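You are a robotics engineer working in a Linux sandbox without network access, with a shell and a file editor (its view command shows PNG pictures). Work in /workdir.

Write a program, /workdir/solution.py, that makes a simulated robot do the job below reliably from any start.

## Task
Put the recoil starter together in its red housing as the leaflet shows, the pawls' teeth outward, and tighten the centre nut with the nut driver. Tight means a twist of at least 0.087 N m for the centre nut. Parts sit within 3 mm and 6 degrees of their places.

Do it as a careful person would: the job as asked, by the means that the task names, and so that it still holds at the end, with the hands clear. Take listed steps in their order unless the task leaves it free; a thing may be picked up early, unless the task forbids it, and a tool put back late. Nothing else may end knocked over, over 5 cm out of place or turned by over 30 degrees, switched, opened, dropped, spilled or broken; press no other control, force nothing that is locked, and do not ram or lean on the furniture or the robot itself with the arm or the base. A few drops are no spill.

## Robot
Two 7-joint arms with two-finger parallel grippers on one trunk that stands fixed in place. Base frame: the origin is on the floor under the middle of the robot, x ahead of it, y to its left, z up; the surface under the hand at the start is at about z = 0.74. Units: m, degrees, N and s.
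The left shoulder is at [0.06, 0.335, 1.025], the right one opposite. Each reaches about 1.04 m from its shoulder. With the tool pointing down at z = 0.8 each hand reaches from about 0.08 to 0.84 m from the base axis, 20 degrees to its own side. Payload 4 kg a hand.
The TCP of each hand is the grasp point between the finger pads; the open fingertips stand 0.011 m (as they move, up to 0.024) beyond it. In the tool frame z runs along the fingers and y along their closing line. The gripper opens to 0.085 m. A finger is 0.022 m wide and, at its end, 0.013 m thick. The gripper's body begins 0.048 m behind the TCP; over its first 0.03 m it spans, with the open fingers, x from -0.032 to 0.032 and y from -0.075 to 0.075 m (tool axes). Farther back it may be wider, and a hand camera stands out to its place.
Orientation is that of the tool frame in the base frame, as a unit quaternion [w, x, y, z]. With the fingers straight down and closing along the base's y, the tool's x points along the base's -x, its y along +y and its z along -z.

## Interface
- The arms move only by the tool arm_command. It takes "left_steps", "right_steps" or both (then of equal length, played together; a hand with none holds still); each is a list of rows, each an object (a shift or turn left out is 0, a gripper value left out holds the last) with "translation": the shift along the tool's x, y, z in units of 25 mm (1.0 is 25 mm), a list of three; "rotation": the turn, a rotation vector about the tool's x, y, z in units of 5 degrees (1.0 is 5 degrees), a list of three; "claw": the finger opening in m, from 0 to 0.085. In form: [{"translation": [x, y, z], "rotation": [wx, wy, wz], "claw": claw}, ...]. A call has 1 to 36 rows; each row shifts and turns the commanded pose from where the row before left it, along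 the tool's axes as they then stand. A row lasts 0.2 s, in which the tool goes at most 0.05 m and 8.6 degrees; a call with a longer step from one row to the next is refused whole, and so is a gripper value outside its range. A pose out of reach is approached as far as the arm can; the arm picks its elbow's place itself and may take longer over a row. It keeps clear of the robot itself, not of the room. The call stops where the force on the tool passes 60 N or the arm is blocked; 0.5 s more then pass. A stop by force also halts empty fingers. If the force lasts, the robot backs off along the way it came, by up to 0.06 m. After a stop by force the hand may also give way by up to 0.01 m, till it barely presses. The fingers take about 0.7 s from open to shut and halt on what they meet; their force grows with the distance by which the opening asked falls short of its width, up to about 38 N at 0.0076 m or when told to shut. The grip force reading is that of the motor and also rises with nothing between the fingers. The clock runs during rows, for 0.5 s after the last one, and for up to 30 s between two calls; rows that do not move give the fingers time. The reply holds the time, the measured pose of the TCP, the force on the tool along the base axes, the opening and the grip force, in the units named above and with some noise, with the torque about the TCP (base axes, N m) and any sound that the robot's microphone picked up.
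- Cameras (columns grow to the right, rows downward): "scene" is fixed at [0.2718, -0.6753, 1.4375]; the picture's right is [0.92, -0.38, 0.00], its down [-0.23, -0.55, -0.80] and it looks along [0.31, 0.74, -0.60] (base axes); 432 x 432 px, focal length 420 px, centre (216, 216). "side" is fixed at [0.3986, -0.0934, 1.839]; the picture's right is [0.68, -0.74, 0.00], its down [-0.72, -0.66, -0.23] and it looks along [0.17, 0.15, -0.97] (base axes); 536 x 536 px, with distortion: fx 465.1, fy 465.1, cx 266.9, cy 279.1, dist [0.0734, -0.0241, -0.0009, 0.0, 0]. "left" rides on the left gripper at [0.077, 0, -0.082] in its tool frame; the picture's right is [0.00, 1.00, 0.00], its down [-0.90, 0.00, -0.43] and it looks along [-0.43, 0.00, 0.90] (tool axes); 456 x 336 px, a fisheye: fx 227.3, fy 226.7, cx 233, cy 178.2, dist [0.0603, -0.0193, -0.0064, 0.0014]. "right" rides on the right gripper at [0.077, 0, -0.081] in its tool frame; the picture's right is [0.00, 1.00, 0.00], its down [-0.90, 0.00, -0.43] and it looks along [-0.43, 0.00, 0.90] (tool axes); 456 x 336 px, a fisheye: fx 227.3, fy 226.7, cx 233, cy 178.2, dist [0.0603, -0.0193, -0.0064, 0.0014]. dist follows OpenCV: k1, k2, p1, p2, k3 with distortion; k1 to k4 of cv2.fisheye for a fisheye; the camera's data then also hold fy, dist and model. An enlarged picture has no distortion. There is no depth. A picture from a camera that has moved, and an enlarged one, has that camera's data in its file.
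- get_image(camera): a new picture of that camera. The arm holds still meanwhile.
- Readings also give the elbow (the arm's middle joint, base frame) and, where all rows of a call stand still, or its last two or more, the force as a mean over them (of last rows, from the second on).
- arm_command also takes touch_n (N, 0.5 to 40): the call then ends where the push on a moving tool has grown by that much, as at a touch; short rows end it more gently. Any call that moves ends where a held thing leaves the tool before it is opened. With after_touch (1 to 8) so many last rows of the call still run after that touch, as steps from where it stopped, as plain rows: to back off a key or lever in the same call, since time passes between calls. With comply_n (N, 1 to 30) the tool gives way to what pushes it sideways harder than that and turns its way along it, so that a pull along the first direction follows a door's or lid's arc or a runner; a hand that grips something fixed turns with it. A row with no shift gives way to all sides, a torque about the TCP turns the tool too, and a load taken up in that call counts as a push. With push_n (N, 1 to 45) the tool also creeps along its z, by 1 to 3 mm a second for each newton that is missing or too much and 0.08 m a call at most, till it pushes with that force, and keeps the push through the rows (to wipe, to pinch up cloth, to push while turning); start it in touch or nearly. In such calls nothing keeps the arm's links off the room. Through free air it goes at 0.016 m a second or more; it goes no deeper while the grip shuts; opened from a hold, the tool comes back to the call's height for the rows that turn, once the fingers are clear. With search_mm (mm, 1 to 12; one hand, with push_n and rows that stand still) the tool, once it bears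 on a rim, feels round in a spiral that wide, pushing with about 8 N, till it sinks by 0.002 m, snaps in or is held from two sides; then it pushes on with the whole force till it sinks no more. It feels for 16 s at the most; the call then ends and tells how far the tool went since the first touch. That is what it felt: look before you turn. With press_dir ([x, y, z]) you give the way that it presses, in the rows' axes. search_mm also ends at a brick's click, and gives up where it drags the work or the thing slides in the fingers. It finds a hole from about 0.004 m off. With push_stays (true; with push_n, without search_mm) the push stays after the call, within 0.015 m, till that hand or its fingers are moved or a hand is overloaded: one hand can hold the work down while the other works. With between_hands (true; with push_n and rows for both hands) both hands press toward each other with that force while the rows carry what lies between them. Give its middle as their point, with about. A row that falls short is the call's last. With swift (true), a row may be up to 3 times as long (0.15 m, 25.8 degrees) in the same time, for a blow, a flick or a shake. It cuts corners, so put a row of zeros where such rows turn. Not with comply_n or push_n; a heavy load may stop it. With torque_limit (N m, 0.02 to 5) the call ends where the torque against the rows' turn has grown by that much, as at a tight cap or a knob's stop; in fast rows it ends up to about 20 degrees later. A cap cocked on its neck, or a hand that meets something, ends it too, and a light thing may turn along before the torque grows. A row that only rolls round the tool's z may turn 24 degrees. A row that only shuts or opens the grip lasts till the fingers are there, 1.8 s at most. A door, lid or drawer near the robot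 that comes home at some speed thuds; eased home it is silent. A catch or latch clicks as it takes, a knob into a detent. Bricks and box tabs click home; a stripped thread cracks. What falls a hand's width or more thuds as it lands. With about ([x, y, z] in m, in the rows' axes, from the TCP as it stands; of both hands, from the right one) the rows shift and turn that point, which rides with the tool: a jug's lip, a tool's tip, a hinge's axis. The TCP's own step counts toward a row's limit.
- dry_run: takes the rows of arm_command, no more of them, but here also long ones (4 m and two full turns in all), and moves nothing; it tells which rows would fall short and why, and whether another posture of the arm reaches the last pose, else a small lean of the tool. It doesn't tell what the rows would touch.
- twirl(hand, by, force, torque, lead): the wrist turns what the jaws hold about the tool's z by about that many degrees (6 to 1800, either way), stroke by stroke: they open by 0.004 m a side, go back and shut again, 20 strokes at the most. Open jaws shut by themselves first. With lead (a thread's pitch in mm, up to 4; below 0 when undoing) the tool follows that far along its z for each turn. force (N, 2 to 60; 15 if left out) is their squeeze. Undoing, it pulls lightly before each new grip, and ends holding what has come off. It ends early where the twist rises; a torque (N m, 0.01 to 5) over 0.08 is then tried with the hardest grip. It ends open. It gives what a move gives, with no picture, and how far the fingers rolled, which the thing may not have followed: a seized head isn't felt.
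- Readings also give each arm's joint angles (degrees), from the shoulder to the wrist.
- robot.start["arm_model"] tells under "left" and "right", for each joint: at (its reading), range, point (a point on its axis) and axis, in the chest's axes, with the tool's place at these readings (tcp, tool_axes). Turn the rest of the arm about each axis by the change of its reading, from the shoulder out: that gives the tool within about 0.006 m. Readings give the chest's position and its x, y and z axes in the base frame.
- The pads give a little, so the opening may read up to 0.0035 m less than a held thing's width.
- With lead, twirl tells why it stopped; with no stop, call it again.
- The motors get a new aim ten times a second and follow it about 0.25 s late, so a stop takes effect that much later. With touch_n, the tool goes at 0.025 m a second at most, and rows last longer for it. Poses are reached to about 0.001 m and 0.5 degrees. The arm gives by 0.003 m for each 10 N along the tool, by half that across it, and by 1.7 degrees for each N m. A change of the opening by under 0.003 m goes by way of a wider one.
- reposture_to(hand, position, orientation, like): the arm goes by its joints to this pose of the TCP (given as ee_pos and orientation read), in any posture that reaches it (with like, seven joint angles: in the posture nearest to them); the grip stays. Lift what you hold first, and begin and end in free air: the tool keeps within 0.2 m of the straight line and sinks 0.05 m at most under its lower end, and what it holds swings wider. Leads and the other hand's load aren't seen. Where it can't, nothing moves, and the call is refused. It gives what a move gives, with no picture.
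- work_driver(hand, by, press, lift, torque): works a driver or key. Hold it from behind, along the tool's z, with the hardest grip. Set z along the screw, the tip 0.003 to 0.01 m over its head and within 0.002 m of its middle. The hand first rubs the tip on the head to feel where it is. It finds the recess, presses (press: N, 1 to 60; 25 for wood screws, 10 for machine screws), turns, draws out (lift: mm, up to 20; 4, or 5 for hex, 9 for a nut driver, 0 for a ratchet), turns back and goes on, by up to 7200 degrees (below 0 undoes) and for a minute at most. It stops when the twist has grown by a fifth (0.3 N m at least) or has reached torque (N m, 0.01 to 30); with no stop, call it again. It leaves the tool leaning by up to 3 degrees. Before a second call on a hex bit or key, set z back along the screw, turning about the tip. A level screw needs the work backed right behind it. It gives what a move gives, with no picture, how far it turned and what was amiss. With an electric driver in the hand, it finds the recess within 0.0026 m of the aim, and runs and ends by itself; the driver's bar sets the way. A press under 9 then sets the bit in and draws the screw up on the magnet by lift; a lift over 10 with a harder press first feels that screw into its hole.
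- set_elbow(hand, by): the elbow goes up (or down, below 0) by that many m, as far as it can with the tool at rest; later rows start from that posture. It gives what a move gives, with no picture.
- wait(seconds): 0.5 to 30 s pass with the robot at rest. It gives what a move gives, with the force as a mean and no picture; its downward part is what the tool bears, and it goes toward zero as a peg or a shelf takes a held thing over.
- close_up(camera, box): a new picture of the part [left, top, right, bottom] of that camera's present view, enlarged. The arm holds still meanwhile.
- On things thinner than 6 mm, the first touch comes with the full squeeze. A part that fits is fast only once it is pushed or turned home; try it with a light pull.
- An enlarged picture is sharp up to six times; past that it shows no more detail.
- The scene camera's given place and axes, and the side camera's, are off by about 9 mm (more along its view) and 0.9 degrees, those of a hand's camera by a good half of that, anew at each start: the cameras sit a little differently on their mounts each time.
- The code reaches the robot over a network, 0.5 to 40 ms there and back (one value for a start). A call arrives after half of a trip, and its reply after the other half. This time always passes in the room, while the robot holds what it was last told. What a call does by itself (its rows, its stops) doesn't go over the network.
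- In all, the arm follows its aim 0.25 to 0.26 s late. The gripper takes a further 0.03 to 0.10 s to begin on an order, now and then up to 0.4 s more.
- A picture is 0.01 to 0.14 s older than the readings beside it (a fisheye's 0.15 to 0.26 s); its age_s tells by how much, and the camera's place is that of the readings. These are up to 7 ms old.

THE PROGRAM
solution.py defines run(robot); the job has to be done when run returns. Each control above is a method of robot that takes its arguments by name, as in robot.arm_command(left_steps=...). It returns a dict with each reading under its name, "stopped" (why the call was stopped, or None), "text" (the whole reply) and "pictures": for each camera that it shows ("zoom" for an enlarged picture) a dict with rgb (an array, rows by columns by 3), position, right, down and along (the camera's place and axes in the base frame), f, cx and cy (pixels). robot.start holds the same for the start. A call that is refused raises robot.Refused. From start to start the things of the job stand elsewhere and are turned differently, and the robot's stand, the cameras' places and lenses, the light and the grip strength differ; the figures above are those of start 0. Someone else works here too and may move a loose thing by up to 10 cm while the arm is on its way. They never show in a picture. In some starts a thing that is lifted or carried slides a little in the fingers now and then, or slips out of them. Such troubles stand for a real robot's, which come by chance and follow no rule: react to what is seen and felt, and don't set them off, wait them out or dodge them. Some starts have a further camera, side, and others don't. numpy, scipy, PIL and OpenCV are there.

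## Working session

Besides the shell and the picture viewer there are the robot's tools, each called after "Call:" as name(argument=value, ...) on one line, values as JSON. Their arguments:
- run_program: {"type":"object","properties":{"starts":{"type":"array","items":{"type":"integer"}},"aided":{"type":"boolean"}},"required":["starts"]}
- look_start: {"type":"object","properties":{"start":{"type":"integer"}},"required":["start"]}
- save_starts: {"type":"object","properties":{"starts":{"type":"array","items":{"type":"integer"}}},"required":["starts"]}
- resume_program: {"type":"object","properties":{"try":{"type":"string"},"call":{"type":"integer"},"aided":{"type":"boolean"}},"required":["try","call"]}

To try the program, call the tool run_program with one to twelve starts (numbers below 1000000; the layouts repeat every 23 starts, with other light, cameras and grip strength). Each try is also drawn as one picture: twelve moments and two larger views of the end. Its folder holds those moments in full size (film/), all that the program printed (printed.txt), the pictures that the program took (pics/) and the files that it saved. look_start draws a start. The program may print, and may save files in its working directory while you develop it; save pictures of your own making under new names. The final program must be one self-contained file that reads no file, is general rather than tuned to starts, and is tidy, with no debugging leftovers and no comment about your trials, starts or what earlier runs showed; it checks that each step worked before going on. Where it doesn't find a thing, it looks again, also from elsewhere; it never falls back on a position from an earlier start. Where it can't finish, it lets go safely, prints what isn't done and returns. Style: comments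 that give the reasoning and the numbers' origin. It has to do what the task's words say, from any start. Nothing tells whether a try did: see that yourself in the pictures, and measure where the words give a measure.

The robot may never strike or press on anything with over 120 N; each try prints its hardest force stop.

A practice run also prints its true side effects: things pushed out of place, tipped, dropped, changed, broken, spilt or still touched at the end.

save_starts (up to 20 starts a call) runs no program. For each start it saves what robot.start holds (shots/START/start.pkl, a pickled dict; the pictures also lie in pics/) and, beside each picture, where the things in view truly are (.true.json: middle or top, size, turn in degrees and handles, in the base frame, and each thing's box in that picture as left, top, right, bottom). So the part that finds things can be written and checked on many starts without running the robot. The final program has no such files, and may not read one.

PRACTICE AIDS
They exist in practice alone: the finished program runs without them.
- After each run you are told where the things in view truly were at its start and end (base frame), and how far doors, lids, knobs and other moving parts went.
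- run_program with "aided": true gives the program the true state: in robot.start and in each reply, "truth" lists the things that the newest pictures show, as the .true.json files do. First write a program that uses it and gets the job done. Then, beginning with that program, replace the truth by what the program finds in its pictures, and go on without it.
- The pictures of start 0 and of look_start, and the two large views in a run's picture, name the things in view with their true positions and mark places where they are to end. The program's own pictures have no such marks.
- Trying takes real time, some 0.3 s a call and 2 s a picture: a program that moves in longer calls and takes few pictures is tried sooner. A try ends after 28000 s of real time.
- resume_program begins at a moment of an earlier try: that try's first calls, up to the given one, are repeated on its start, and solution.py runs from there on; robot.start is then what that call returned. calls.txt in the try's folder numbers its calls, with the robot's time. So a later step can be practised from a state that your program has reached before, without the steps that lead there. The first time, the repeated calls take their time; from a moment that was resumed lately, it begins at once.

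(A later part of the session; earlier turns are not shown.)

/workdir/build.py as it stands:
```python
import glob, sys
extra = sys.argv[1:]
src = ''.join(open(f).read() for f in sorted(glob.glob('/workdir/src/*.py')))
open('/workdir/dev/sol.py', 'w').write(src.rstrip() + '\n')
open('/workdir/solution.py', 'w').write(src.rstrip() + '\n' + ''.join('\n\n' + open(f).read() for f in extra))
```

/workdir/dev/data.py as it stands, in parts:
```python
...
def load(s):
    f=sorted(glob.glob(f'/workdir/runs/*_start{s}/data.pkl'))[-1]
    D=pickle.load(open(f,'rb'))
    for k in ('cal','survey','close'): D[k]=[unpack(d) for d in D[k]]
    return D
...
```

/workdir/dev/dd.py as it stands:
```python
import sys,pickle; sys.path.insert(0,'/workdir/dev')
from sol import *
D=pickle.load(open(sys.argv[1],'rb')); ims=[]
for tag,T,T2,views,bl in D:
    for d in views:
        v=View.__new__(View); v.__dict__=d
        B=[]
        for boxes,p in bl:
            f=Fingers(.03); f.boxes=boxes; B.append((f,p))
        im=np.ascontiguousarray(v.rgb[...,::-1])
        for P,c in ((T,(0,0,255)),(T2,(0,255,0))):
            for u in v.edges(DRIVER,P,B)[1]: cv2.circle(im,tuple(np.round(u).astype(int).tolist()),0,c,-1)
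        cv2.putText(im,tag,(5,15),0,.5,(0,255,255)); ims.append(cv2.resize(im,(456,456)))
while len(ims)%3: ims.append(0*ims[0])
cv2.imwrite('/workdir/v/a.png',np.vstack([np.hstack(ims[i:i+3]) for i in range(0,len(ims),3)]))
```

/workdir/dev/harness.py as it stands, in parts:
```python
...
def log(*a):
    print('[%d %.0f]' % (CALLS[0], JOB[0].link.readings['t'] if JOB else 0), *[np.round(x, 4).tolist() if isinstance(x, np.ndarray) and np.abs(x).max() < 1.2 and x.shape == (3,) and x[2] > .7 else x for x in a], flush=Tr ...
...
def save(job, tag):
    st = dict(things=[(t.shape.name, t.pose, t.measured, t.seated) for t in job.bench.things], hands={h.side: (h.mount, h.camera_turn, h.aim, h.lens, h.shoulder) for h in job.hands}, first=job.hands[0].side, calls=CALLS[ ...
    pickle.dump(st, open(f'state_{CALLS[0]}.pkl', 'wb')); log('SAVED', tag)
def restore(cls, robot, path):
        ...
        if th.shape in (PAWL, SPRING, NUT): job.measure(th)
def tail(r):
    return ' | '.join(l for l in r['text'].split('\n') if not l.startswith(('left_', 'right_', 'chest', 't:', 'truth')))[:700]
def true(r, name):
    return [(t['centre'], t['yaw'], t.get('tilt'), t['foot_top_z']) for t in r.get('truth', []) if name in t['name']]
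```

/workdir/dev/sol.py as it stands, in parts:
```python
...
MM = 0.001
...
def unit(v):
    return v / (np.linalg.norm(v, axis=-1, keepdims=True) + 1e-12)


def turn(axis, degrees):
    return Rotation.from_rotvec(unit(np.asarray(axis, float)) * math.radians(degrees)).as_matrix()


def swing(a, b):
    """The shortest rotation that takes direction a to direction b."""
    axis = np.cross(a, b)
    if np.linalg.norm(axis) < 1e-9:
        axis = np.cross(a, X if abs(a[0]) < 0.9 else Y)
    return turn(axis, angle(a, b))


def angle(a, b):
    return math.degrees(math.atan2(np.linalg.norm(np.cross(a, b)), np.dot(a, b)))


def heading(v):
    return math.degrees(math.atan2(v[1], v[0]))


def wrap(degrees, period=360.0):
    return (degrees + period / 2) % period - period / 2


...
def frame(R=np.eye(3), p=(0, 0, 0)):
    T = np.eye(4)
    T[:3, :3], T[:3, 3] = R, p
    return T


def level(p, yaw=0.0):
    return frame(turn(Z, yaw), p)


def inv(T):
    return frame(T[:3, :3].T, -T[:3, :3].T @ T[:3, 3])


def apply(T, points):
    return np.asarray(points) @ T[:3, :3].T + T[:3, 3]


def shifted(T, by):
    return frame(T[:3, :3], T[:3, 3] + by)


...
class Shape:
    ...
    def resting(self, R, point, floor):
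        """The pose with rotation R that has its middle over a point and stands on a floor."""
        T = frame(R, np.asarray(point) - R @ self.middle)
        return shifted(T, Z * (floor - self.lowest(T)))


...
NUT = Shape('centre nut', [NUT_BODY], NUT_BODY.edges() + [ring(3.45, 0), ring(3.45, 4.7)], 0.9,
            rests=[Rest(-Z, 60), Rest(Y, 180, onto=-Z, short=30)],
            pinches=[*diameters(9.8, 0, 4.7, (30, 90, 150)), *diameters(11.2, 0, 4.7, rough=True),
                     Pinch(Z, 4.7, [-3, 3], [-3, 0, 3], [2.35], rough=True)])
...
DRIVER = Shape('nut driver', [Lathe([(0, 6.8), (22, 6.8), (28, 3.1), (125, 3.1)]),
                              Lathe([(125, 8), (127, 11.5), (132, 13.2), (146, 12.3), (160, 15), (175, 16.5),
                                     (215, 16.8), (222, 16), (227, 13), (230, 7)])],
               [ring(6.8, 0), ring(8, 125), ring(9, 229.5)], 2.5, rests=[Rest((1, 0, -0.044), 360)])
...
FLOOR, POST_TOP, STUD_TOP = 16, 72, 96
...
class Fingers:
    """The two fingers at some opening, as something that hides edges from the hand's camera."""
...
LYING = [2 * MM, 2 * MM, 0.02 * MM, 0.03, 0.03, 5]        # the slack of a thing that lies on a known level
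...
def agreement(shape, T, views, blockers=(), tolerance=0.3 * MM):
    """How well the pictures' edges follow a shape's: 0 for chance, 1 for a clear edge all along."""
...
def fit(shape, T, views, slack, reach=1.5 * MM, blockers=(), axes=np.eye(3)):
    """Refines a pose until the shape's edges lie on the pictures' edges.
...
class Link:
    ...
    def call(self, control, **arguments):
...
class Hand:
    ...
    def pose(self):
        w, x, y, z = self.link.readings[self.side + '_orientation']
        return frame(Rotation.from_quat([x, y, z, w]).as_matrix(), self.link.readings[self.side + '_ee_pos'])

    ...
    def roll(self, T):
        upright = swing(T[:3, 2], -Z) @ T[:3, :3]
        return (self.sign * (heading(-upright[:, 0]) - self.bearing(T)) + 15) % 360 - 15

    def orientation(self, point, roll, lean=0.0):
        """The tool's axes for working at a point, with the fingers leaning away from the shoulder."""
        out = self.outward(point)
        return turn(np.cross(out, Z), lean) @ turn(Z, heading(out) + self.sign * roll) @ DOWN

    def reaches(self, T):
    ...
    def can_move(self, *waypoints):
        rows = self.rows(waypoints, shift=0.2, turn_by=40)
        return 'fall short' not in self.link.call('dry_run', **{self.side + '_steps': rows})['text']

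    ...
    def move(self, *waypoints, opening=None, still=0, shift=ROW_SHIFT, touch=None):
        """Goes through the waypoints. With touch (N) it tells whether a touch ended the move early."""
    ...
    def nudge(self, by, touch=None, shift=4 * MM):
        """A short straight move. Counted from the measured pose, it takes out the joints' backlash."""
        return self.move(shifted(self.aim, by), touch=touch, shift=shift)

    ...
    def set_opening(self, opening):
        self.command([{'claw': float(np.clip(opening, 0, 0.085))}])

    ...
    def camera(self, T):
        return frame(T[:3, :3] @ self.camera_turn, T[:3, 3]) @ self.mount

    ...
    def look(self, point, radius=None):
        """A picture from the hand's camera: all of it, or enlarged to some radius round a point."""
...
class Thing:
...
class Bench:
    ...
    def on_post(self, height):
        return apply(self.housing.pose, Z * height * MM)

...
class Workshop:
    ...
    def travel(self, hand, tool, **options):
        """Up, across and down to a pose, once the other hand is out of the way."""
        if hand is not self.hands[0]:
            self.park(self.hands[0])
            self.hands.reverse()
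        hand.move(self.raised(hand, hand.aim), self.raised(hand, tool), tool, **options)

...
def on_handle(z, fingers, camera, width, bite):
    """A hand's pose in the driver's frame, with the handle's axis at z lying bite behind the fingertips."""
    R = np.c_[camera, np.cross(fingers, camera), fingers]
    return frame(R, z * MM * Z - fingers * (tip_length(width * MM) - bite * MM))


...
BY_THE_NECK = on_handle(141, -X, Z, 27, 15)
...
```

View /workdir/runs/017_start0/film.png

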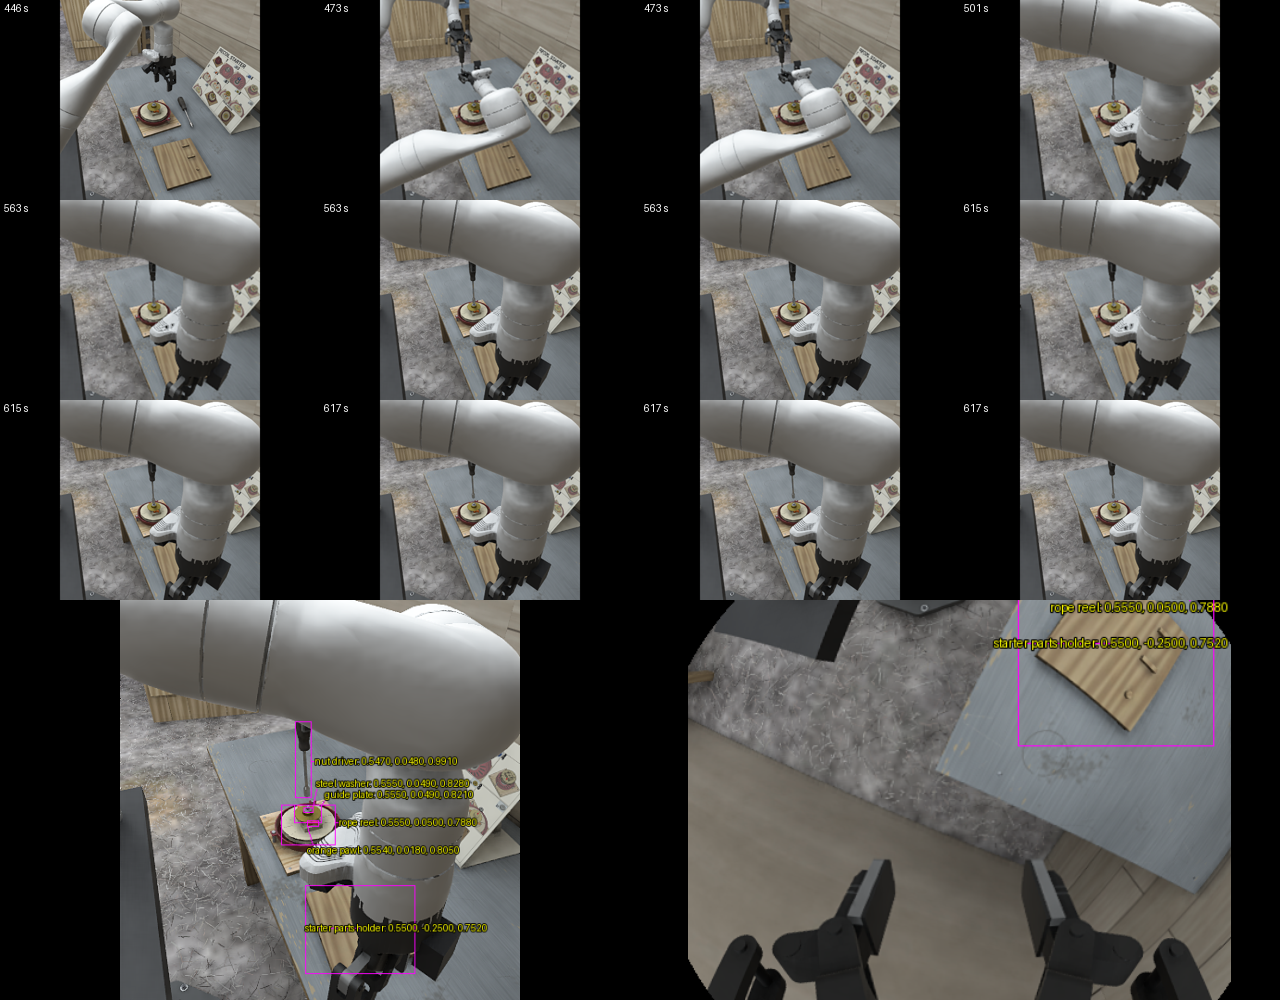

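```bash
cd /workdir && python3 - <<'E'
s=open('dev/harness.py').read()
a=s.index('def tail'); b=s.index('def true')
s=s[:a]+'''def tail(r):
    return {k: v for k, v in r.items() if not k.startswith(('left_', 'right_', 'chest')) and k not in ('t', 'text', 'truth', 'pictures') and v is not None}
'''+s[b:]
open('dev/harness.py','w').write(s)
E
cat > dev/r6.py <<'E'
def run(robot):
    job = restore(Assembly, robot, '/workdir/runs/017_start0/state_296.pkl')
    B, link = job.bench, job.link
    W, H = sorted(job.hands, key=lambda h: h.side)
    holdW, home = pickle.load(open('/workdir/runs/016_start0/hold.pkl', 'rb'))
    tip = B.on_post(STUD_TOP + 5)
    DUMP = []
    def state(tag, r):
        D = W.pose @ holdW
        log(tag, tail(r), (D[:3, 3] - B.on_post(STUD_TOP)) * 1e3, angle(D[:3, 2], Z), W.roll(W.pose), r['left_contact_force'], r['left_moment'], W.opening)
    Hv = level(tip + .03 * Z, -90) @ BY_THE_NECK @ frame(p=(-.06, 0, -.16))
    H.move(Hv, still=3)
    for k, tq in enumerate((.15, .15, .15)):
        link.call('wait', seconds=.5)
        T = W.pose @ holdW
        views = [W.look(apply(T, 115 * MM * Z), 0.135), H.look(apply(T, 115 * MM * Z), 0.135)]; bl = [(Fingers(.034), W.pose), (Fingers(.06), H.pose)]
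        D = fit(DRIVER, T, views, [4 * MM] * 3 + [3, 3, 3], 5 * MM, bl); DUMP.append(('k', T, D, views, bl))
        holdW = inv(W.pose) @ D; log('hold', holdW[:3, 3] * 1e3, holdW[:3, 2] * 57.3, [round(agreement(DRIVER, D, [v], bl), 2) for v in views])
        R = W.orientation(tip, 170)
        R = swing(R @ holdW[:3, 2], Z) @ R
        T = frame(R, tip - R @ holdW[:3, 3])
        W.move(shifted(T, .02 * Z)); W.nudge(T[:3, 3] - W.pose[:3, 3])
        r = link.call('work_driver', hand='left', by=1800, press=10, lift=9, torque=tq); state('work', r)
        if k == 0: print(r['text'][:1500])
        W.aim = W.pose; W.nudge(.02 * Z); log(true(link.call('get_image', camera='scene'), 'centre nut'))
    for t in DUMP:
        for v in t[3]: v.fields = {}
    pickle.dump([(a, b, c, [v.__dict__ for v in d], [(f.boxes, p) for f, p in e]) for a, b, c, d, e in DUMP], open('dump.pkl', 'wb'))
    pickle.dump((holdW, home), open('hold.pkl', 'wb'));     save(job, 'worked')
E
python3 build.py dev/harness.py dev/r6.py
```

```text
(no output)
```

Call:
resume_program(try="017_start0", call=296, aided=true)

```text
start 0: the program ran to its end; ended at 813 s after 25 calls; force stops 0; side effects: rs driver is still touched; picture: runs/018_start0/film.png
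truly, at the start (base frame, m): spring cassette middle [0.786, 0.215, 0.746], turned -82.0 degrees; blue thrust washer middle [0.606, -0.195, 0.766], turned -96.0 degrees; rope reel middle [0.55, 0.326, 0.755], turned 129.0 degrees; orange pawl middle [0.548, -0.09, 0.747], turned -138.0 degrees; orange pawl middle [0.467, -0.045, 0.759], turned 25.0 degrees; friction spring middle [0.722, -0.149, 0.746], turned -138.0 degrees; guide plate middle [0.745, -0.275, 0.746], turned -115.0 degrees; steel washer middle [0.599, -0.255, 0.765], turned -96.0 degrees; starter parts holder middle [0.55, -0.25, 0.752], turned -96.0 degrees
truly, at the end (base frame, m): rope reel middle [0.555, 0.051, 0.788], turned 85.0 degrees; orange pawl middle [0.552, 0.018, 0.805], turned -95.0 degrees; orange pawl middle [0.558, 0.083, 0.805], turned 85.0 degrees; guide plate middle [0.555, 0.05, 0.821], turned -106.0 degrees; steel washer middle [0.555, 0.05, 0.828], turned -146.0 degrees; centre nut middle [0.555, 0.05, 0.832], turned 2.0 degrees; nut driver middle [0.551, 0.049, 0.968], turned -148.0 degrees; starter parts holder middle [0.55, -0.25, 0.752], turned -96.0 degrees; leaflet middle [0.959, -0.007, 0.873], turned -95.0 degrees
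[300 633] hold [ -1.65  -1.54 201.07] [  0.67   0.26 -57.3 ] [0.56, 0.89]
[303 700] work {'turned': 261.0} [-4.48 -1.26 10.36] 1.313512329788032 21.229419146202822 [-0.2, -0.1, -1.2] [0.02, -0.01, 0.01] 0.0329
t: 699.7
left_ee_pos: [0.5535, 0.0532, 1.0475]
left_orientation: [-0.01, 0.068, 0.998, -0.008]
left_contact_force: [-0.2, -0.1, -1.2]
left_moment: [0.02, -0.01, 0.01]
left_grip_width: 0.0329
left_finger_force: 38.0
left_joint angles: [29.0, 37.3, 1.3, 53.2, -2.1, 90.2, 159.9]
left_elbow: [0.2881, 0.2114, 1.3583]
right_ee_pos: [0.5545, -0.1193, 0.9502]
right_orientation: [-0.498, 0.501, 0.5, 0.501]
right_contact_force: [0.1, 0.0, 0.4]
right_moment: [0.03, 0.0, -0.01]
right_grip_width: 0.0598
right_finger_force: 0.1
right_joint angles: [-33.0, 68.0, -36.7, 92.8, -58.6, 68.6, 144.9]
right_elbow: [0.3818, -0.5446, 1.1872]
chest position: [-0.0001, -0.0, 1.0248]
chest axes: [[1.0, 0.0, 0.0], [0.0, 1.0, 0.0], [0.0, 0.0, 1.0]]
turned: 261.0
[305 702] [([0.555, 0.05, 0.833], -135.0, 0, [0.83, 0.835])]
[308 702] hold [ -3.24  -1.02 200.5 ] [  1.68  -0.05 -57.28] [0.59, 0.81]
[311 762] STOPPED work_driver the bit has found no recess
[311 762] work {'stopped': 'the bit has found no recess', 'turned': 0.0} [-1.91  3.43  2.25] 0.6880579918391562 239.57476642173566 [-0.2, 0.5, 5.2] [0.03, 0.06, 0.0] 0.032
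[313 764] [([0.555, 0.05, 0.832], 113.0, 0, [0.83, 0.835])]
[316 765] hold [ -6.56  -0.98 201.23] [  2.09   0.12 -57.26] [0.63, 0.91]
[319 811] STOPPED work_driver the bit has found no recess
[319 811] work {'stopped': 'the bit has found no recess', 'turned': 0.0} [ 1.33 -4.55  1.42] 1.594839158637353 23.47774101183353 [-0.4, 0.1, 5.9] [0.04, 0.01, -0.02] 0.032
[321 813] [([0.555, 0.05, 0.832], 2.0, 0, [0.83, 0.834])]
[321 813] SAVED worked
```

```bash
cd /workdir
cat > dev/r7.py <<'E'
def run(robot):
    job = restore(Assembly, robot, '/workdir/runs/016_start0/state_287.pkl')
    B, link = job.bench, job.link
    W, H = sorted(job.hands, key=lambda h: h.side)
    holdW, home = pickle.load(open('/workdir/runs/016_start0/hold.pkl', 'rb'))
    # point the driver toward the right hand
    tip = np.array([.55, .02, 1.0])
    D = frame(turn(X, -70) @ turn(Z, -90), tip)
    T = D @ inv(holdW); log(W.reaches(T), W.roll(T))
    W.move(shifted(W.aim, .1 * Z), T, still=3)
    D = W.pose @ holdW
    out = []
    for d in (unit(np.array([0, 1, .3])), unit(np.array([.1, 1, 0.]))):
        zc = d; xc = unit(Z - zc * zc[2]); R = np.c_[xc, np.cross(zc, xc), zc] @ turn(Y, 16)
        eye = H.camera(np.eye(4))[:3, 3]
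        T = frame(R, tip - .17 * d - R @ eye); log(H.reaches(T), H.can_move(T))
        H.move(T, still=3, opening=.085)
        v = H.look(D[:3, 3], .012); out.append((v.__dict__, D))
    pickle.dump(out, open('sock.pkl', 'wb'))
E
python3 build.py dev/harness.py dev/r7.py
```

```text
(no output)
```

Call:
resume_program(try="016_start0", call=287, aided=true)

```text
start 0: the program crashed; ended at 502 s after 3 calls; force stops 0; side effects: none; picture: runs/019_start0/film.png
truly, at the start (base frame, m): spring cassette middle [0.786, 0.215, 0.746], turned -82.0 degrees; blue thrust washer middle [0.606, -0.195, 0.766], turned -96.0 degrees; rope reel middle [0.55, 0.326, 0.755], turned 129.0 degrees; orange pawl middle [0.548, -0.09, 0.747], turned -138.0 degrees; orange pawl middle [0.467, -0.045, 0.759], turned 25.0 degrees; friction spring middle [0.722, -0.149, 0.746], turned -138.0 degrees; guide plate middle [0.745, -0.275, 0.746], turned -115.0 degrees; steel washer middle [0.599, -0.255, 0.765], turned -96.0 degrees; starter parts holder middle [0.55, -0.25, 0.752], turned -96.0 degrees
truly, at the end (base frame, m): rope reel middle [0.555, 0.05, 0.788], turned 90.0 degrees; orange pawl middle [0.554, 0.018, 0.805], turned -90.0 degrees; guide plate middle [0.555, 0.049, 0.821], turned -90.0 degrees; steel washer middle [0.555, 0.049, 0.828], turned -54.0 degrees; nut driver middle [0.574, 0.275, 0.855], turned 79.0 degrees
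[287 494] True 251.80598377883962
[289 498] False False
Traceback (most recent call last):
  File "solution.py", line 1591, in run
    H.move(T, still=3, opening=.085)
    ~~~~~~^^^^^^^^^^^^^^^^^^^^^^^^^^
  File "solution.py", line 763, in move
    raise Trouble(f'the {self.side} hand fell short')
<run_path>.Trouble: the right hand fell short
```

View /workdir/runs/019_start0/film.png

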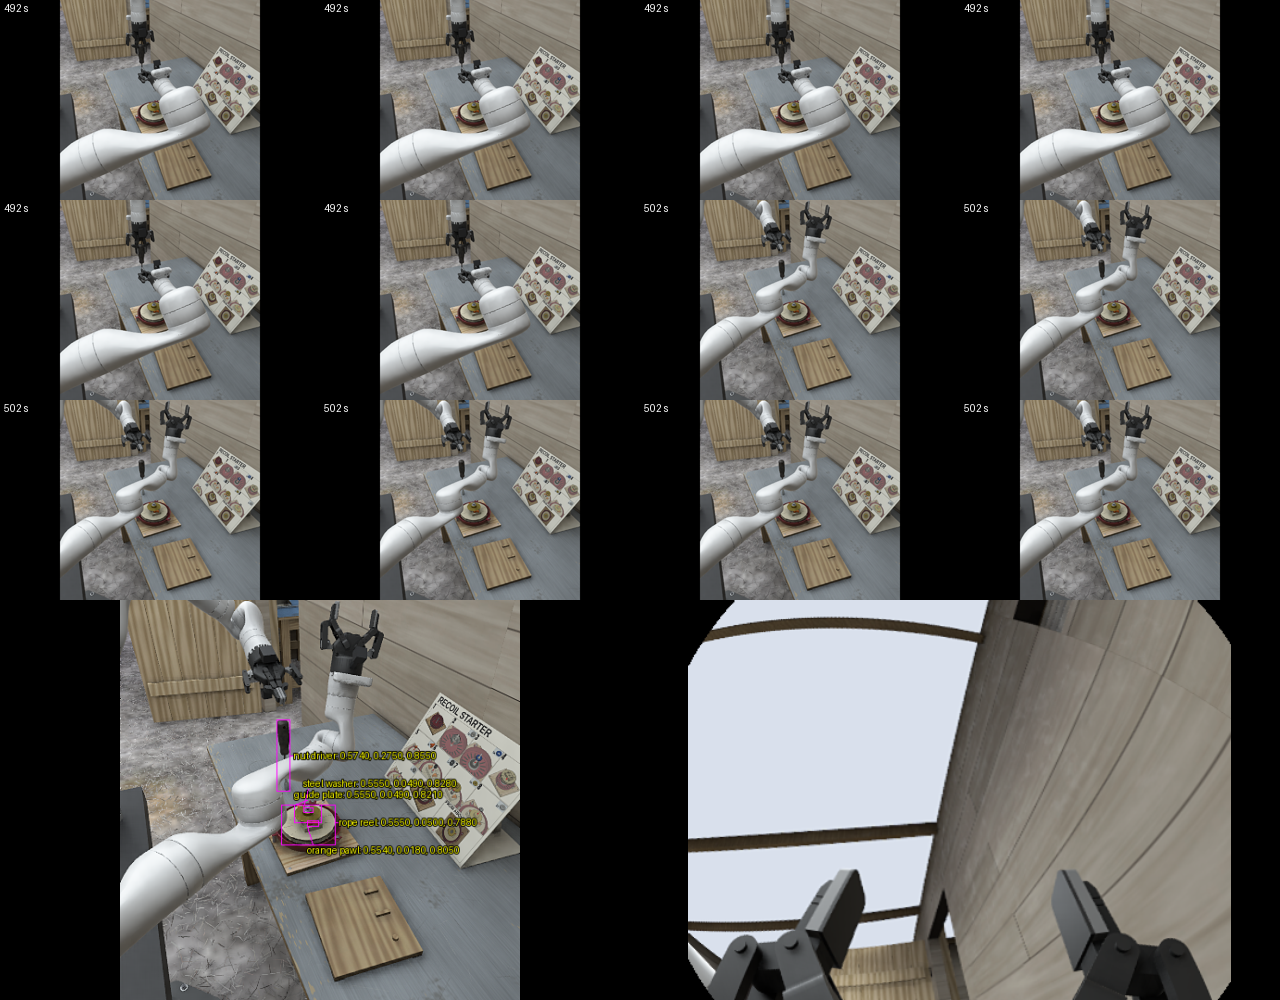

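```bash
cd /workdir && ls runs/019_start0/film runs/019_start0/pics; tail -12 runs/019_start0/calls.txt; tail -8 runs/016_start0/calls.txt; python3 - <<'E'
from PIL import Image
import glob
f=sorted(glob.glob('runs/019_start0/film/*'));g=sorted(glob.glob('runs/016_start0/film/*'))
ims=[Image.open(x) for x in (f[0],f[5],f[6],g[-1])]
print(ims[0].size)
W=Image.new('RGB',(1280,480))
for i,m in enumerate(ims):
    s=m.size[0]/432; W.paste(m.crop([int(s*v) for v in(100,0,260,240)]).resize((320,480),Image.LANCZOS),(320*i,0))
W.save('v/a.png')
E
```

```text
runs/019_start0/film:
00_492s.png
01_492s.png
02_492s.png
03_492s.png
04_492s.png
05_492s.png
06_502s.png
07_502s.png
08_502s.png
09_502s.png
10_502s.png
11_502s.png
279 488.3 s arm_command
280 488.3 s get_image
281 489.5 s arm_command
282 491.2 s arm_command
283 491.2 s close_up
284 491.3 s close_up
285 491.8 s close_up
286 491.8 s close_up
287 494.2 s arm_command
288 497.7 s arm_command
289 497.8 s dry_run
290 502.4 s arm_command
280 488.3 s get_image
281 489.5 s arm_command
282 491.2 s arm_command
283 491.2 s close_up
284 491.3 s close_up
285 491.8 s close_up
286 491.8 s close_up
287 495.9 s arm_command
(640, 400)ls: cannot access 'runs/019_start0/pics': No such file or directory
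```

View /workdir/v/a.png

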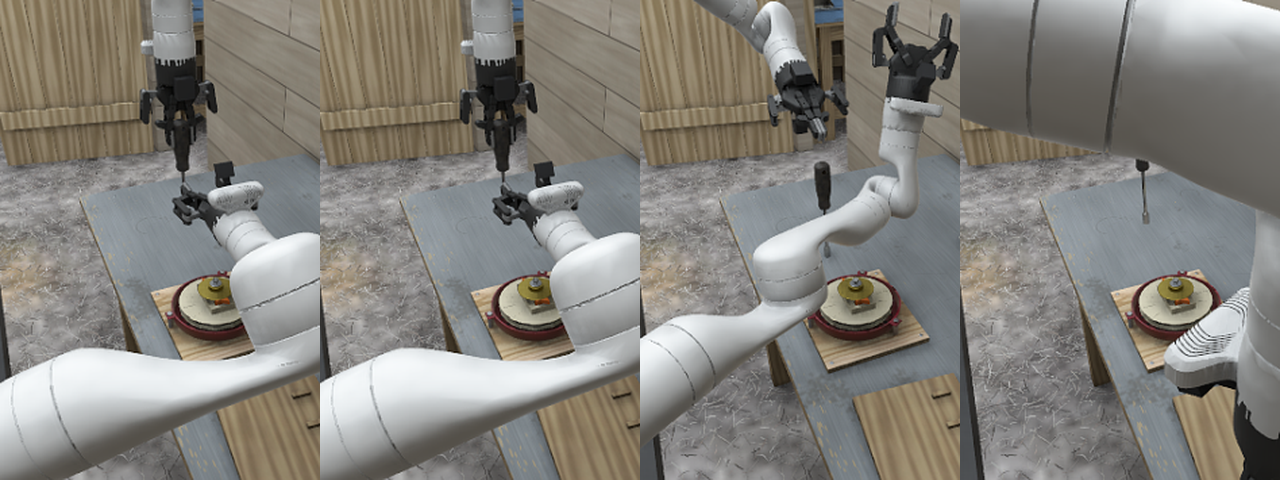

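```bash
cd /workdir
cat > dev/r7.py <<'E'
def run(robot):
    job = restore(Assembly, robot, '/workdir/runs/010_start0/state_254.pkl')
    B, link = job.bench, job.link
    W, H = sorted(job.hands, key=lambda h: h.side)
    drv = Thing(DRIVER, DRIVER.resting(turn(Z, -102 + 180) @ swing(DRIVER.rests[0].down, -Z), np.array([0.726, 0.018, 0.755]), B.table)); B.things.append(drv)
    def look(h, T):
        return h.look(apply(T, 115 * MM * Z), 0.135)
    def measure(tag, T, views, blockers, axes, slack=[2 * MM] * 3 + [2, 2, 2]):
        T2 = fit(DRIVER, T, views, slack, 2.5 * MM, blockers, axes)
        d = inv(T) @ T2
        log(tag, [round(agreement(DRIVER, T2, [v], blockers), 2) for v in views], 'tip', d[:3, 3] * 1e3, 'handle', (apply(d, .19 * Z) - .19 * Z) * 1e3)
        DUMP.append((tag, T, T2, views, blockers)); return T2
    DUMP = []
    G = on_handle(192, turn(Z, -6) @ turn(Y, 40) @ X, turn(Z, -6) @ turn(Y, 40) @ -Z, 34, 7.5)
    T = drv.pose @ G
    job.travel(W, shifted(T, .06 * Z), opening=.05, still=3)
    v = look(W, drv.pose); drv.pose = home = measure('lying', drv.pose, [v], [(Fingers(.05), W.pose)], np.eye(3), LYING)
    T = drv.pose @ G
    W.move(shifted(T, .02 * Z)); log(W.nudge(T[:3, 3] - W.pose[:3, 3], touch=5)); W.set_opening(0)
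    holdW = inv(W.pose) @ drv.pose
    W.move(shifted(W.aim, .02 * Z), shift=.01)
    W.move(shifted(W.aim, .15 * Z), shifted(W.aim, (-.1, .2, .15)), still=3); log(W.opening)
    D = W.pose @ holdW
    d = unit(D[:3, 2] * (1, 1, 0)); R = np.c_[Z, np.cross(d, Z), d]
    T = frame(R, D[:3, 3] - .19 * d - R @ H.camera(np.eye(4))[:3, 3] + 0 * Z)
    R2 = R @ turn(Y, -12); T = frame(R2, D[:3, 3] - .19 * d - R2 @ H.camera(np.eye(4))[:3, 3])
    log(H.reaches(T), T[:3, 3])
    H.move(shifted(T, .1 * Z), T, still=3)
    DUMP.append(('sock', D, D, [H.look(D[:3, 3], .012), H.look(D[:3, 3], .06)], []))
    H.move(shifted(T, .1 * Z))
    # upright over the nut
    tip = B.on_post(STUD_TOP + 25)
    az = heading(tip - W.shoulder)
    U = level(tip, az)
    log([W.reaches(level(tip, az + a) @ inv(holdW)) for a in range(-120, 121, 20)], [round(W.roll(level(tip, az + a) @ inv(holdW))) for a in range(-120, 121, 20)])
    T1 = U @ inv(holdW)
    W.move(shifted(T1, .05 * Z), T1, still=3); log(link.readings['left_joint angles'], W.opening)
    Hv = level(tip, az + 90) @ BY_THE_NECK @ frame(p=(-.07, 0, -.14)); log(H.reaches(Hv), Hv[:3, 3])
    Hv = level(tip, 90 + 180) @ BY_THE_NECK @ frame(p=(-.07, 0, -.14)); log(H.reaches(Hv), Hv[:3, 3])
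    H.move(Hv, still=3)
    D = measure('upright', W.pose @ holdW, [look(W, U), look(H, U)], [(Fingers(.034), W.pose), (Fingers(.085), H.pose)], np.eye(3))
    DUMP.append(('tip', D, D, [W.look(D[:3, 3], .025), H.look(D[:3, 3], .025)], []))
    holdW = inv(W.pose) @ D
    for t in DUMP:
        for v in t[3]: v.fields = {}
    pickle.dump([(a, b, c, [v.__dict__ for v in d], [(f.boxes, p) for f, p in e]) for a, b, c, d, e in DUMP], open('dump.pkl', 'wb'))
    pickle.dump((holdW, home), open('hold.pkl', 'wb')); save(job, 'driver')
E
python3 build.py dev/harness.py dev/r7.py
```

```text
(no output)
```

Call:
resume_program(try="010_start0", call=254, aided=true)

```text
start 0: the program ran to its end; ended at 477 s after 18 calls; force stops 0; side effects: rs driver is still touched; picture: runs/020_start0/film.png
truly, at the start (base frame, m): spring cassette middle [0.786, 0.215, 0.746], turned -82.0 degrees; blue thrust washer middle [0.606, -0.195, 0.766], turned -96.0 degrees; rope reel middle [0.55, 0.326, 0.755], turned 129.0 degrees; orange pawl middle [0.548, -0.09, 0.747], turned -138.0 degrees; orange pawl middle [0.467, -0.045, 0.759], turned 25.0 degrees; friction spring middle [0.722, -0.149, 0.746], turned -138.0 degrees; guide plate middle [0.745, -0.275, 0.746], turned -115.0 degrees; steel washer middle [0.599, -0.255, 0.765], turned -96.0 degrees; starter parts holder middle [0.55, -0.25, 0.752], turned -96.0 degrees
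truly, at the end (base frame, m): rope reel middle [0.555, 0.05, 0.788], turned 90.0 degrees; orange pawl middle [0.554, 0.018, 0.805], turned -90.0 degrees; orange pawl middle [0.555, 0.083, 0.805], turned 90.0 degrees; guide plate middle [0.555, 0.049, 0.821], turned -90.0 degrees; steel washer middle [0.555, 0.049, 0.828], turned -54.0 degrees; centre nut middle [0.555, 0.05, 0.835], turned -70.0 degrees; nut driver middle [0.554, 0.049, 0.975], turned 147.0 degrees; starter parts holder middle [0.55, -0.25, 0.752], turned -96.0 degrees; leaflet middle [0.959, -0.007, 0.873], turned -95.0 degrees
[257 454] lying [0.69] tip [ 0.07 -0.05  1.57] handle [ 0.07 -1.38  1.57]
[259 457] False
[262 462] 0.0339
[262 462] True [0.5711, -0.0185, 0.8247]
[266 468] [False, False, True, True, True, True, False, True, True, True, True, False, False] [219, 234, 250, 268, 290, 317, -11, 24, 55, 79, 99, 117, 133]
[267 474] [-19.1, 15.5, -52.7, 113.9, 37.2, 8.1, 154.6] 0.0339
[267 474] False [0.6294, 0.1785, 0.9321]
[267 474] True [0.5552, -0.0988, 0.9321]
[270 476] upright [0.66, 0.79] tip [1.2  0.7  0.24] handle [ 1.54 -0.89  0.23]
[272 476] SAVED driver
```

```bash
cd /workdir && python3 dev/dd.py runs/020_start0/dump.pkl
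```

```text
(no output)
```

View /workdir/v/a.png

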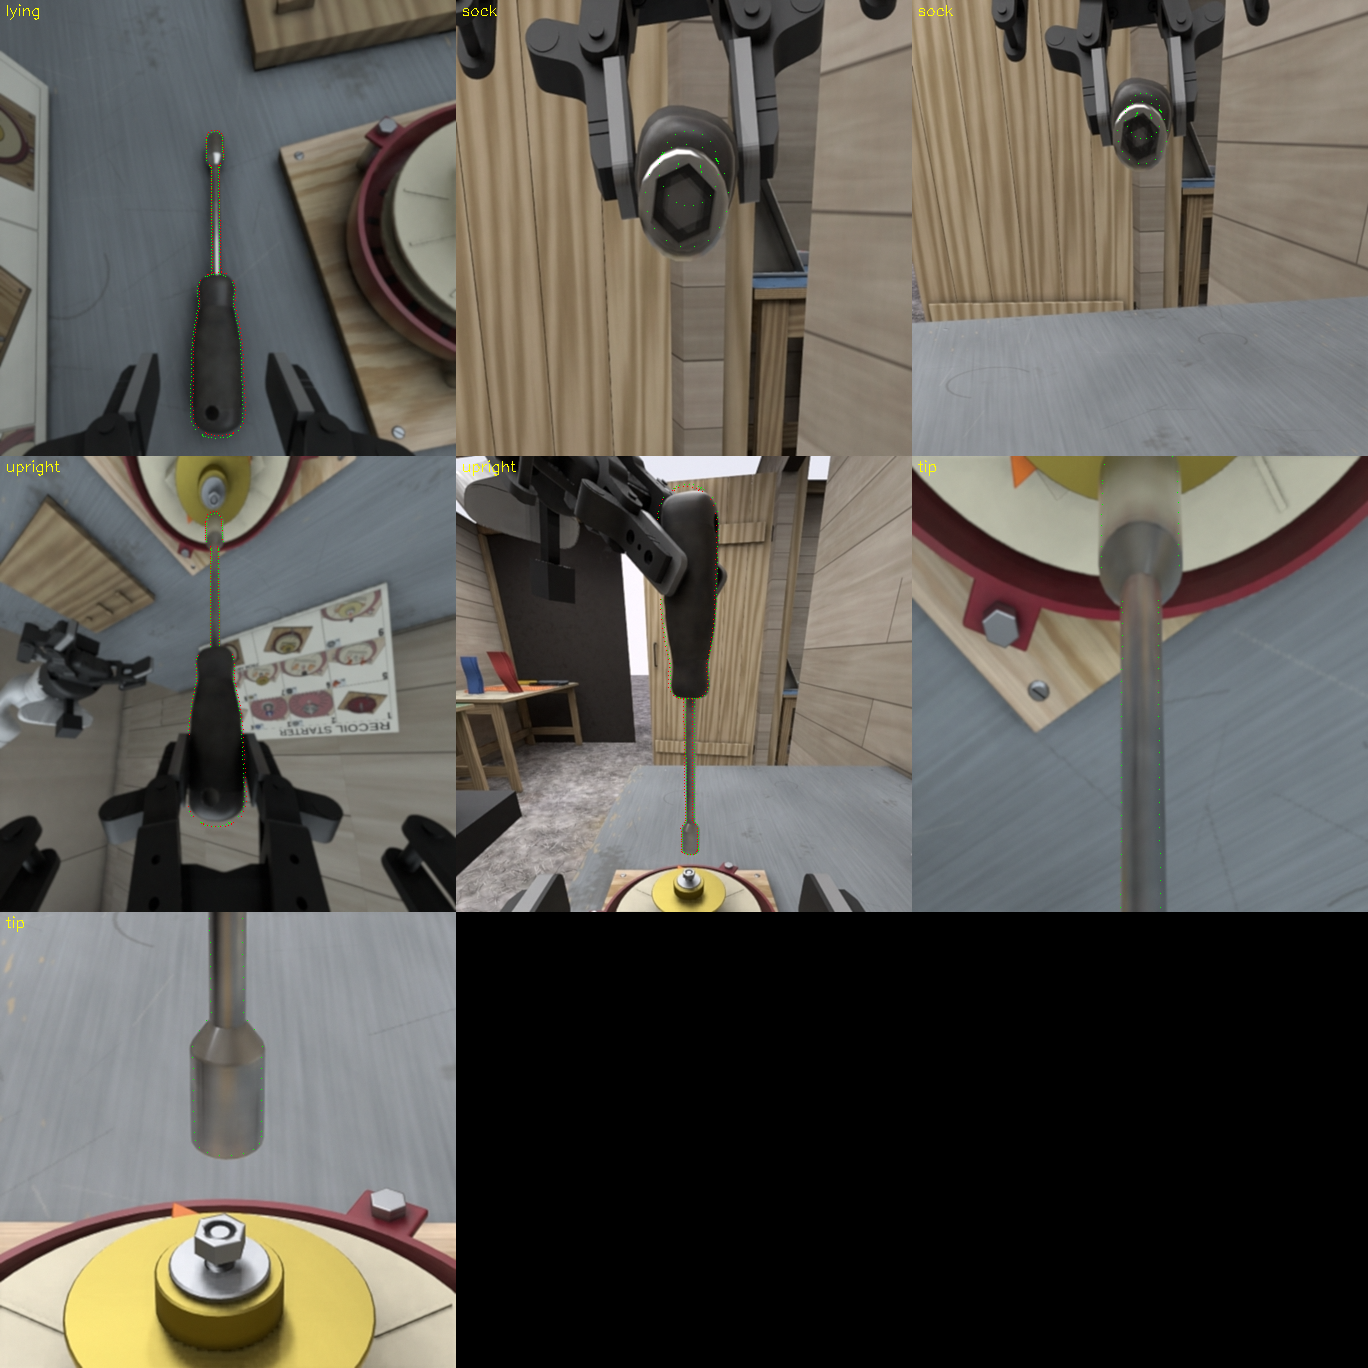

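```bash
cd /workdir
cat > dev/r8.py <<'E'
def run(robot):
    job = restore(Assembly, robot, '/workdir/runs/020_start0/state_272.pkl')
    B, link = job.bench, job.link
    W, H = sorted(job.hands, key=lambda h: h.side)
    holdW, home = pickle.load(open('/workdir/runs/020_start0/hold.pkl', 'rb'))
    top = B.on_post(STUD_TOP); az = heading(top - W.shoulder)
    log('open', W.opening)
    U = level(top + 15 * MM * Z, az + 60)
    steps = [level(top + 25 * MM * Z, az + a) @ inv(holdW) for a in range(0, 61, 6)]
    W.move(*steps, U @ inv(holdW), still=3); log(link.readings['left_joint angles'])
    nutT = level(top - 3.4 * MM * Z)
    views = [W.look(top + 10 * MM * Z, .03), H.look(top + 10 * MM * Z, .03)]
    D = W.pose @ holdW
    nutT = max((fit(NUT, level(nutT[:3, 3], a), views, [MM, MM, MM, .03, .03, 10], blockers=[(DRIVER, D)]) for a in range(0, 60, 15)), key=lambda T: agreement(NUT, T, views))
    log('nut', (nutT[:3, 3] - top) * 1e3, heading(nutT[:3, 0]), agreement(NUT, nutT, views))
    views += [h.look(apply(D, 115 * MM * Z), 0.135) for h in (W, H)]; bl = [(Fingers(.034), W.pose), (Fingers(.085), H.pose)]
    D2 = fit(DRIVER, D, views, [2 * MM] * 3 + [1, 1, .01], 1.5 * MM, bl); log('tip', (inv(D) @ D2)[:3, 3] * 1e3, agreement(DRIVER, D2, views, bl))
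    DUMP = [('tip', D, D2, views, bl)]
    holdW = inv(W.pose) @ D2
    yaw = az + 60 + wrap(heading(nutT[:3, 0]) - az - 60, 60)
    ntop = np.array([*nutT[:2, 3], nutT[2, 3] + 4.7 * MM])
    def tip(): return ((W.pose @ holdW)[:3, 3] - ntop) * 1e3
    for dx, dy, da in [(0, 0, 0), (0, 0, 5), (0, 0, -5), (0, 0, 10), (0, 0, -10), (.5, 0, 0), (-.5, 0, 0), (0, .5, 0), (0, -.5, 0), (1, 0, 0), (-1, 0, 0), (0, 1, 0), (0, -1, 0)]:
        off = np.array([dx, dy, 0]) * MM
        W.move(level(ntop + off + 4 * MM * Z, yaw + da) @ inv(holdW))
        W.nudge(off + 1.5 * MM * Z - tip() * MM); a = tip()
        t = W.nudge(off - 3.5 * MM * Z - tip() * MM, touch=1.5, shift=MM)
        log((dx, dy, da), a, t, tip(), W.force, round(heading((W.pose @ holdW)[:3, 0]) - yaw, 1))
        W.nudge((4 - tip()[2]) * MM * Z)
    log(true(link.call('get_image', camera='scene'), 'centre nut'))
    for t in DUMP:
        for v in t[3]: v.fields = {}
    pickle.dump([(a, b, c, [v.__dict__ for v in d], [(f.boxes, p) for f, p in e]) for a, b, c, d, e in DUMP], open('dump.pkl', 'wb'))
    pickle.dump((holdW, home), open('hold.pkl', 'wb')); save(job, 'driver')
E
python3 build.py dev/harness.py dev/r8.py
```

```text
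(no output)
```

Call:
resume_program(try="020_start0", call=272, aided=true)

```text
start 0: the program ran to its end; ended at 530 s after 58 calls; force stops 0; side effects: rs driver is still touched; picture: runs/021_start0/film.png
truly, at the start (base frame, m): spring cassette middle [0.786, 0.215, 0.746], turned -82.0 degrees; blue thrust washer middle [0.606, -0.195, 0.766], turned -96.0 degrees; rope reel middle [0.55, 0.326, 0.755], turned 129.0 degrees; orange pawl middle [0.548, -0.09, 0.747], turned -138.0 degrees; orange pawl middle [0.467, -0.045, 0.759], turned 25.0 degrees; friction spring middle [0.722, -0.149, 0.746], turned -138.0 degrees; guide plate middle [0.745, -0.275, 0.746], turned -115.0 degrees; steel washer middle [0.599, -0.255, 0.765], turned -96.0 degrees; starter parts holder middle [0.55, -0.25, 0.752], turned -96.0 degrees
truly, at the end (base frame, m): rope reel middle [0.555, 0.05, 0.788], turned 90.0 degrees; orange pawl middle [0.554, 0.018, 0.805], turned -90.0 degrees; orange pawl middle [0.555, 0.083, 0.805], turned 90.0 degrees; guide plate middle [0.555, 0.049, 0.821], turned -90.0 degrees; steel washer middle [0.555, 0.049, 0.828], turned -54.0 degrees; centre nut middle [0.555, 0.05, 0.835], turned -70.0 degrees; nut driver middle [0.552, 0.05, 0.955], turned -155.0 degrees; starter parts holder middle [0.55, -0.25, 0.752], turned -96.0 degrees; leaflet middle [0.959, -0.007, 0.873], turned -95.0 degrees
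[272 477] open 0.0335
[273 482] [50.3, 26.8, -6.7, 91.8, 59.5, 66.3, 71.4]
[275 482] nut [-0.18 -0.33 -3.92] 20.370567695855126 0.3750117035570965
[277 482] tip [ 2.89  0.23 -0.07] 0.7503194503417858
[280 486] (0, 0, 0) [ 1.12 -0.44  1.53] True [-0.67  0.15  0.13] [ 0.3 -0.9 -1.1] 0.1
[284 490] (0, 0, 5) [ 0.47 -0.67  1.33] True [ 0.49 -0.71  1.23] [-0.5  0.2  0.7] 4.8
[288 494] (0, 0, -5) [-0.81  0.56  1.52] True [-0.16 -0.32  0.5 ] [-0.4  0.2 -1.6] -4.8
[292 498] (0, 0, 10) [-0.29  0.41  1.64] True [-0.54  0.29  1.64] [0.  0.9 0. ] 9.6
[296 502] (0, 0, -10) [-0.42 -0.33  2.12] True [-0.0999, -0.8502, 0.8226] [-0.1  0.1  0.4] -9.7
[300 506] (0.5, 0, 0) [ 0.71 -0.7   1.37] True [ 0.92 -0.85  1.47] [0.2, 0.0, 1.1] -0.2
[304 509] (-0.5, 0, 0) [ 0.1  -0.35  0.29] True [-1.1385, -0.0021, 1.0417] [-0.3 -0.7  0.4] 0.3
[308 512] (0, 0.5, 0) [-0.32  0.46  2.02] True [-0.04  0.04  1.43] [ 0.6 -0.3  1.2] -0.1
[312 516] (0, -0.5, 0) [-0.63 -1.32  1.47] True [-0.53 -1.32  1.47] [0.  0.2 0.2] -0.2
[316 519] (1, 0, 0) [ 1.34 -1.05  1.88] True [0.94 0.35 1.48] [-0.4 -0.3 -0.8] -0.1
[320 522] (-1, 0, 0) [-0.64  0.76  2.  ] True [-0.44  0.46  1.6 ] [-0.8 -1.5  0.6] 0.4
[324 526] (0, 1, 0) [ 0.08 -0.01  1.99] True [0.03 0.87 1.49] [0.5 0.4 0.4] -0.1
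[328 529] (0, -1, 0) [-0.39 -1.66  1.53] True [-1.21 -1.01  1.13] [ 0.1  0.5 -0.1] -0.2
[330 530] [([0.555, 0.05, 0.835], -70.0, 0, [0.832, 0.837])]
[330 530] SAVED driver
```

```bash
cd /workdir && python3 dev/dd.py runs/021_start0/dump.pkl
```

```text
(no output)
```

View /workdir/v/a.png

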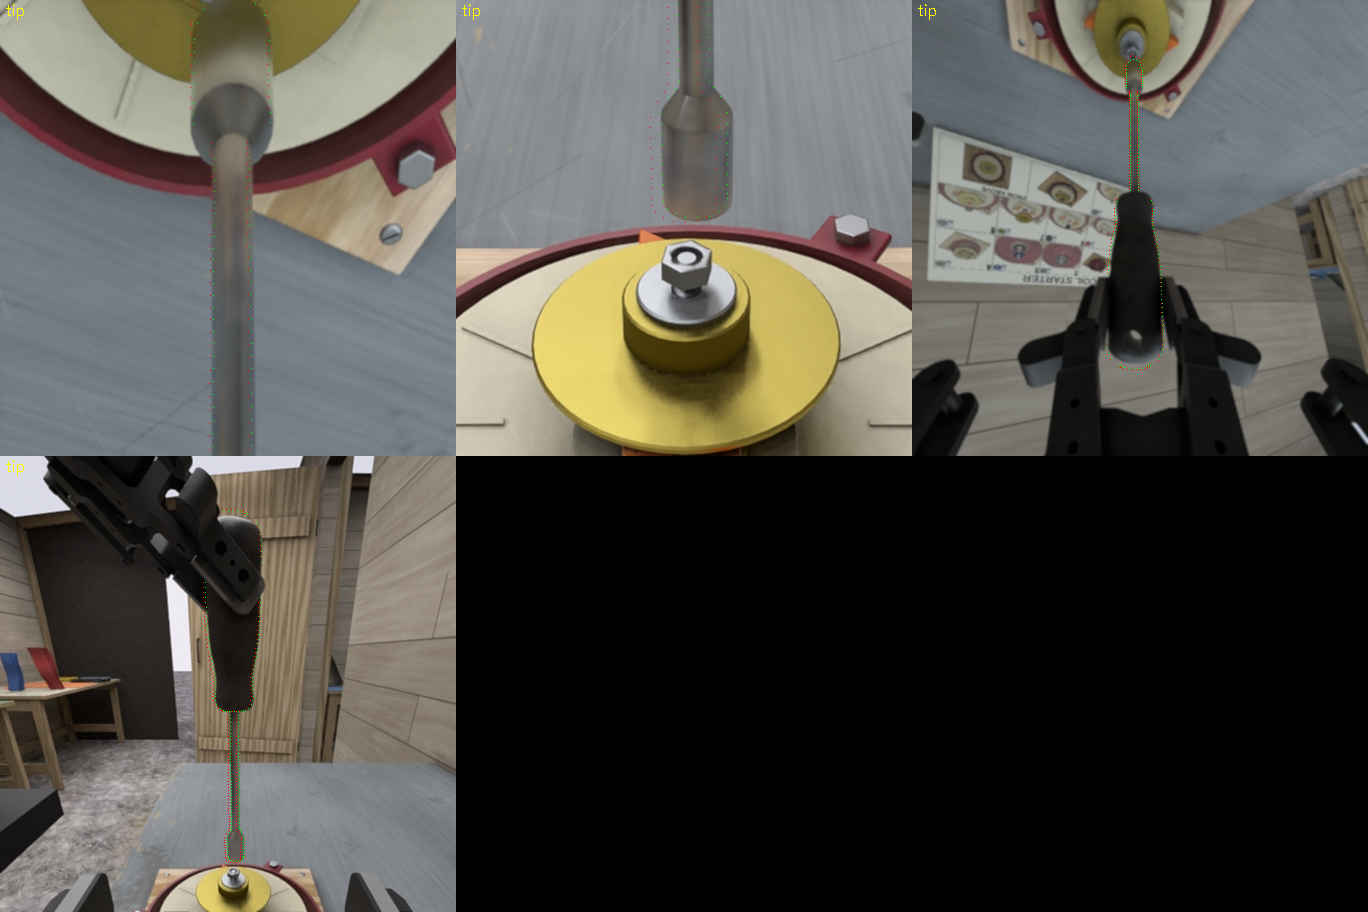

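```bash
cd /workdir && python3 - <<'E'
s=open('dev/r8.py').read()
s=s.replace("020_start0/state_272","021_start0/state_330").replace("020_start0/hold","021_start0/hold")
s=s.replace("W.move(*steps, U @ inv(holdW), still=3)","W.move(U @ inv(holdW), still=3)")
s=s.replace("views = [W.look(top + 10 * MM * Z, .03), H.look(top + 10 * MM * Z, .03)]","views = [H.look(top + 10 * MM * Z, .03)]")
s=s.replace("[MM, MM, MM, .03, .03, 10]","[.2 * MM, .2 * MM, MM, .03, .03, 10]")
s=s.replace("    views += [h.look","    views += [W.look(top + 25 * MM * Z, .03)] + [h.look")
s=s.replace("touch=1.5, shift=MM","touch=4, shift=MM").replace("off - 3.5 * MM * Z","off - 3 * MM * Z")
open('dev/r8.py','w').write(s)
E
python3 build.py dev/harness.py dev/r8.py
```

```text
(no output)
```

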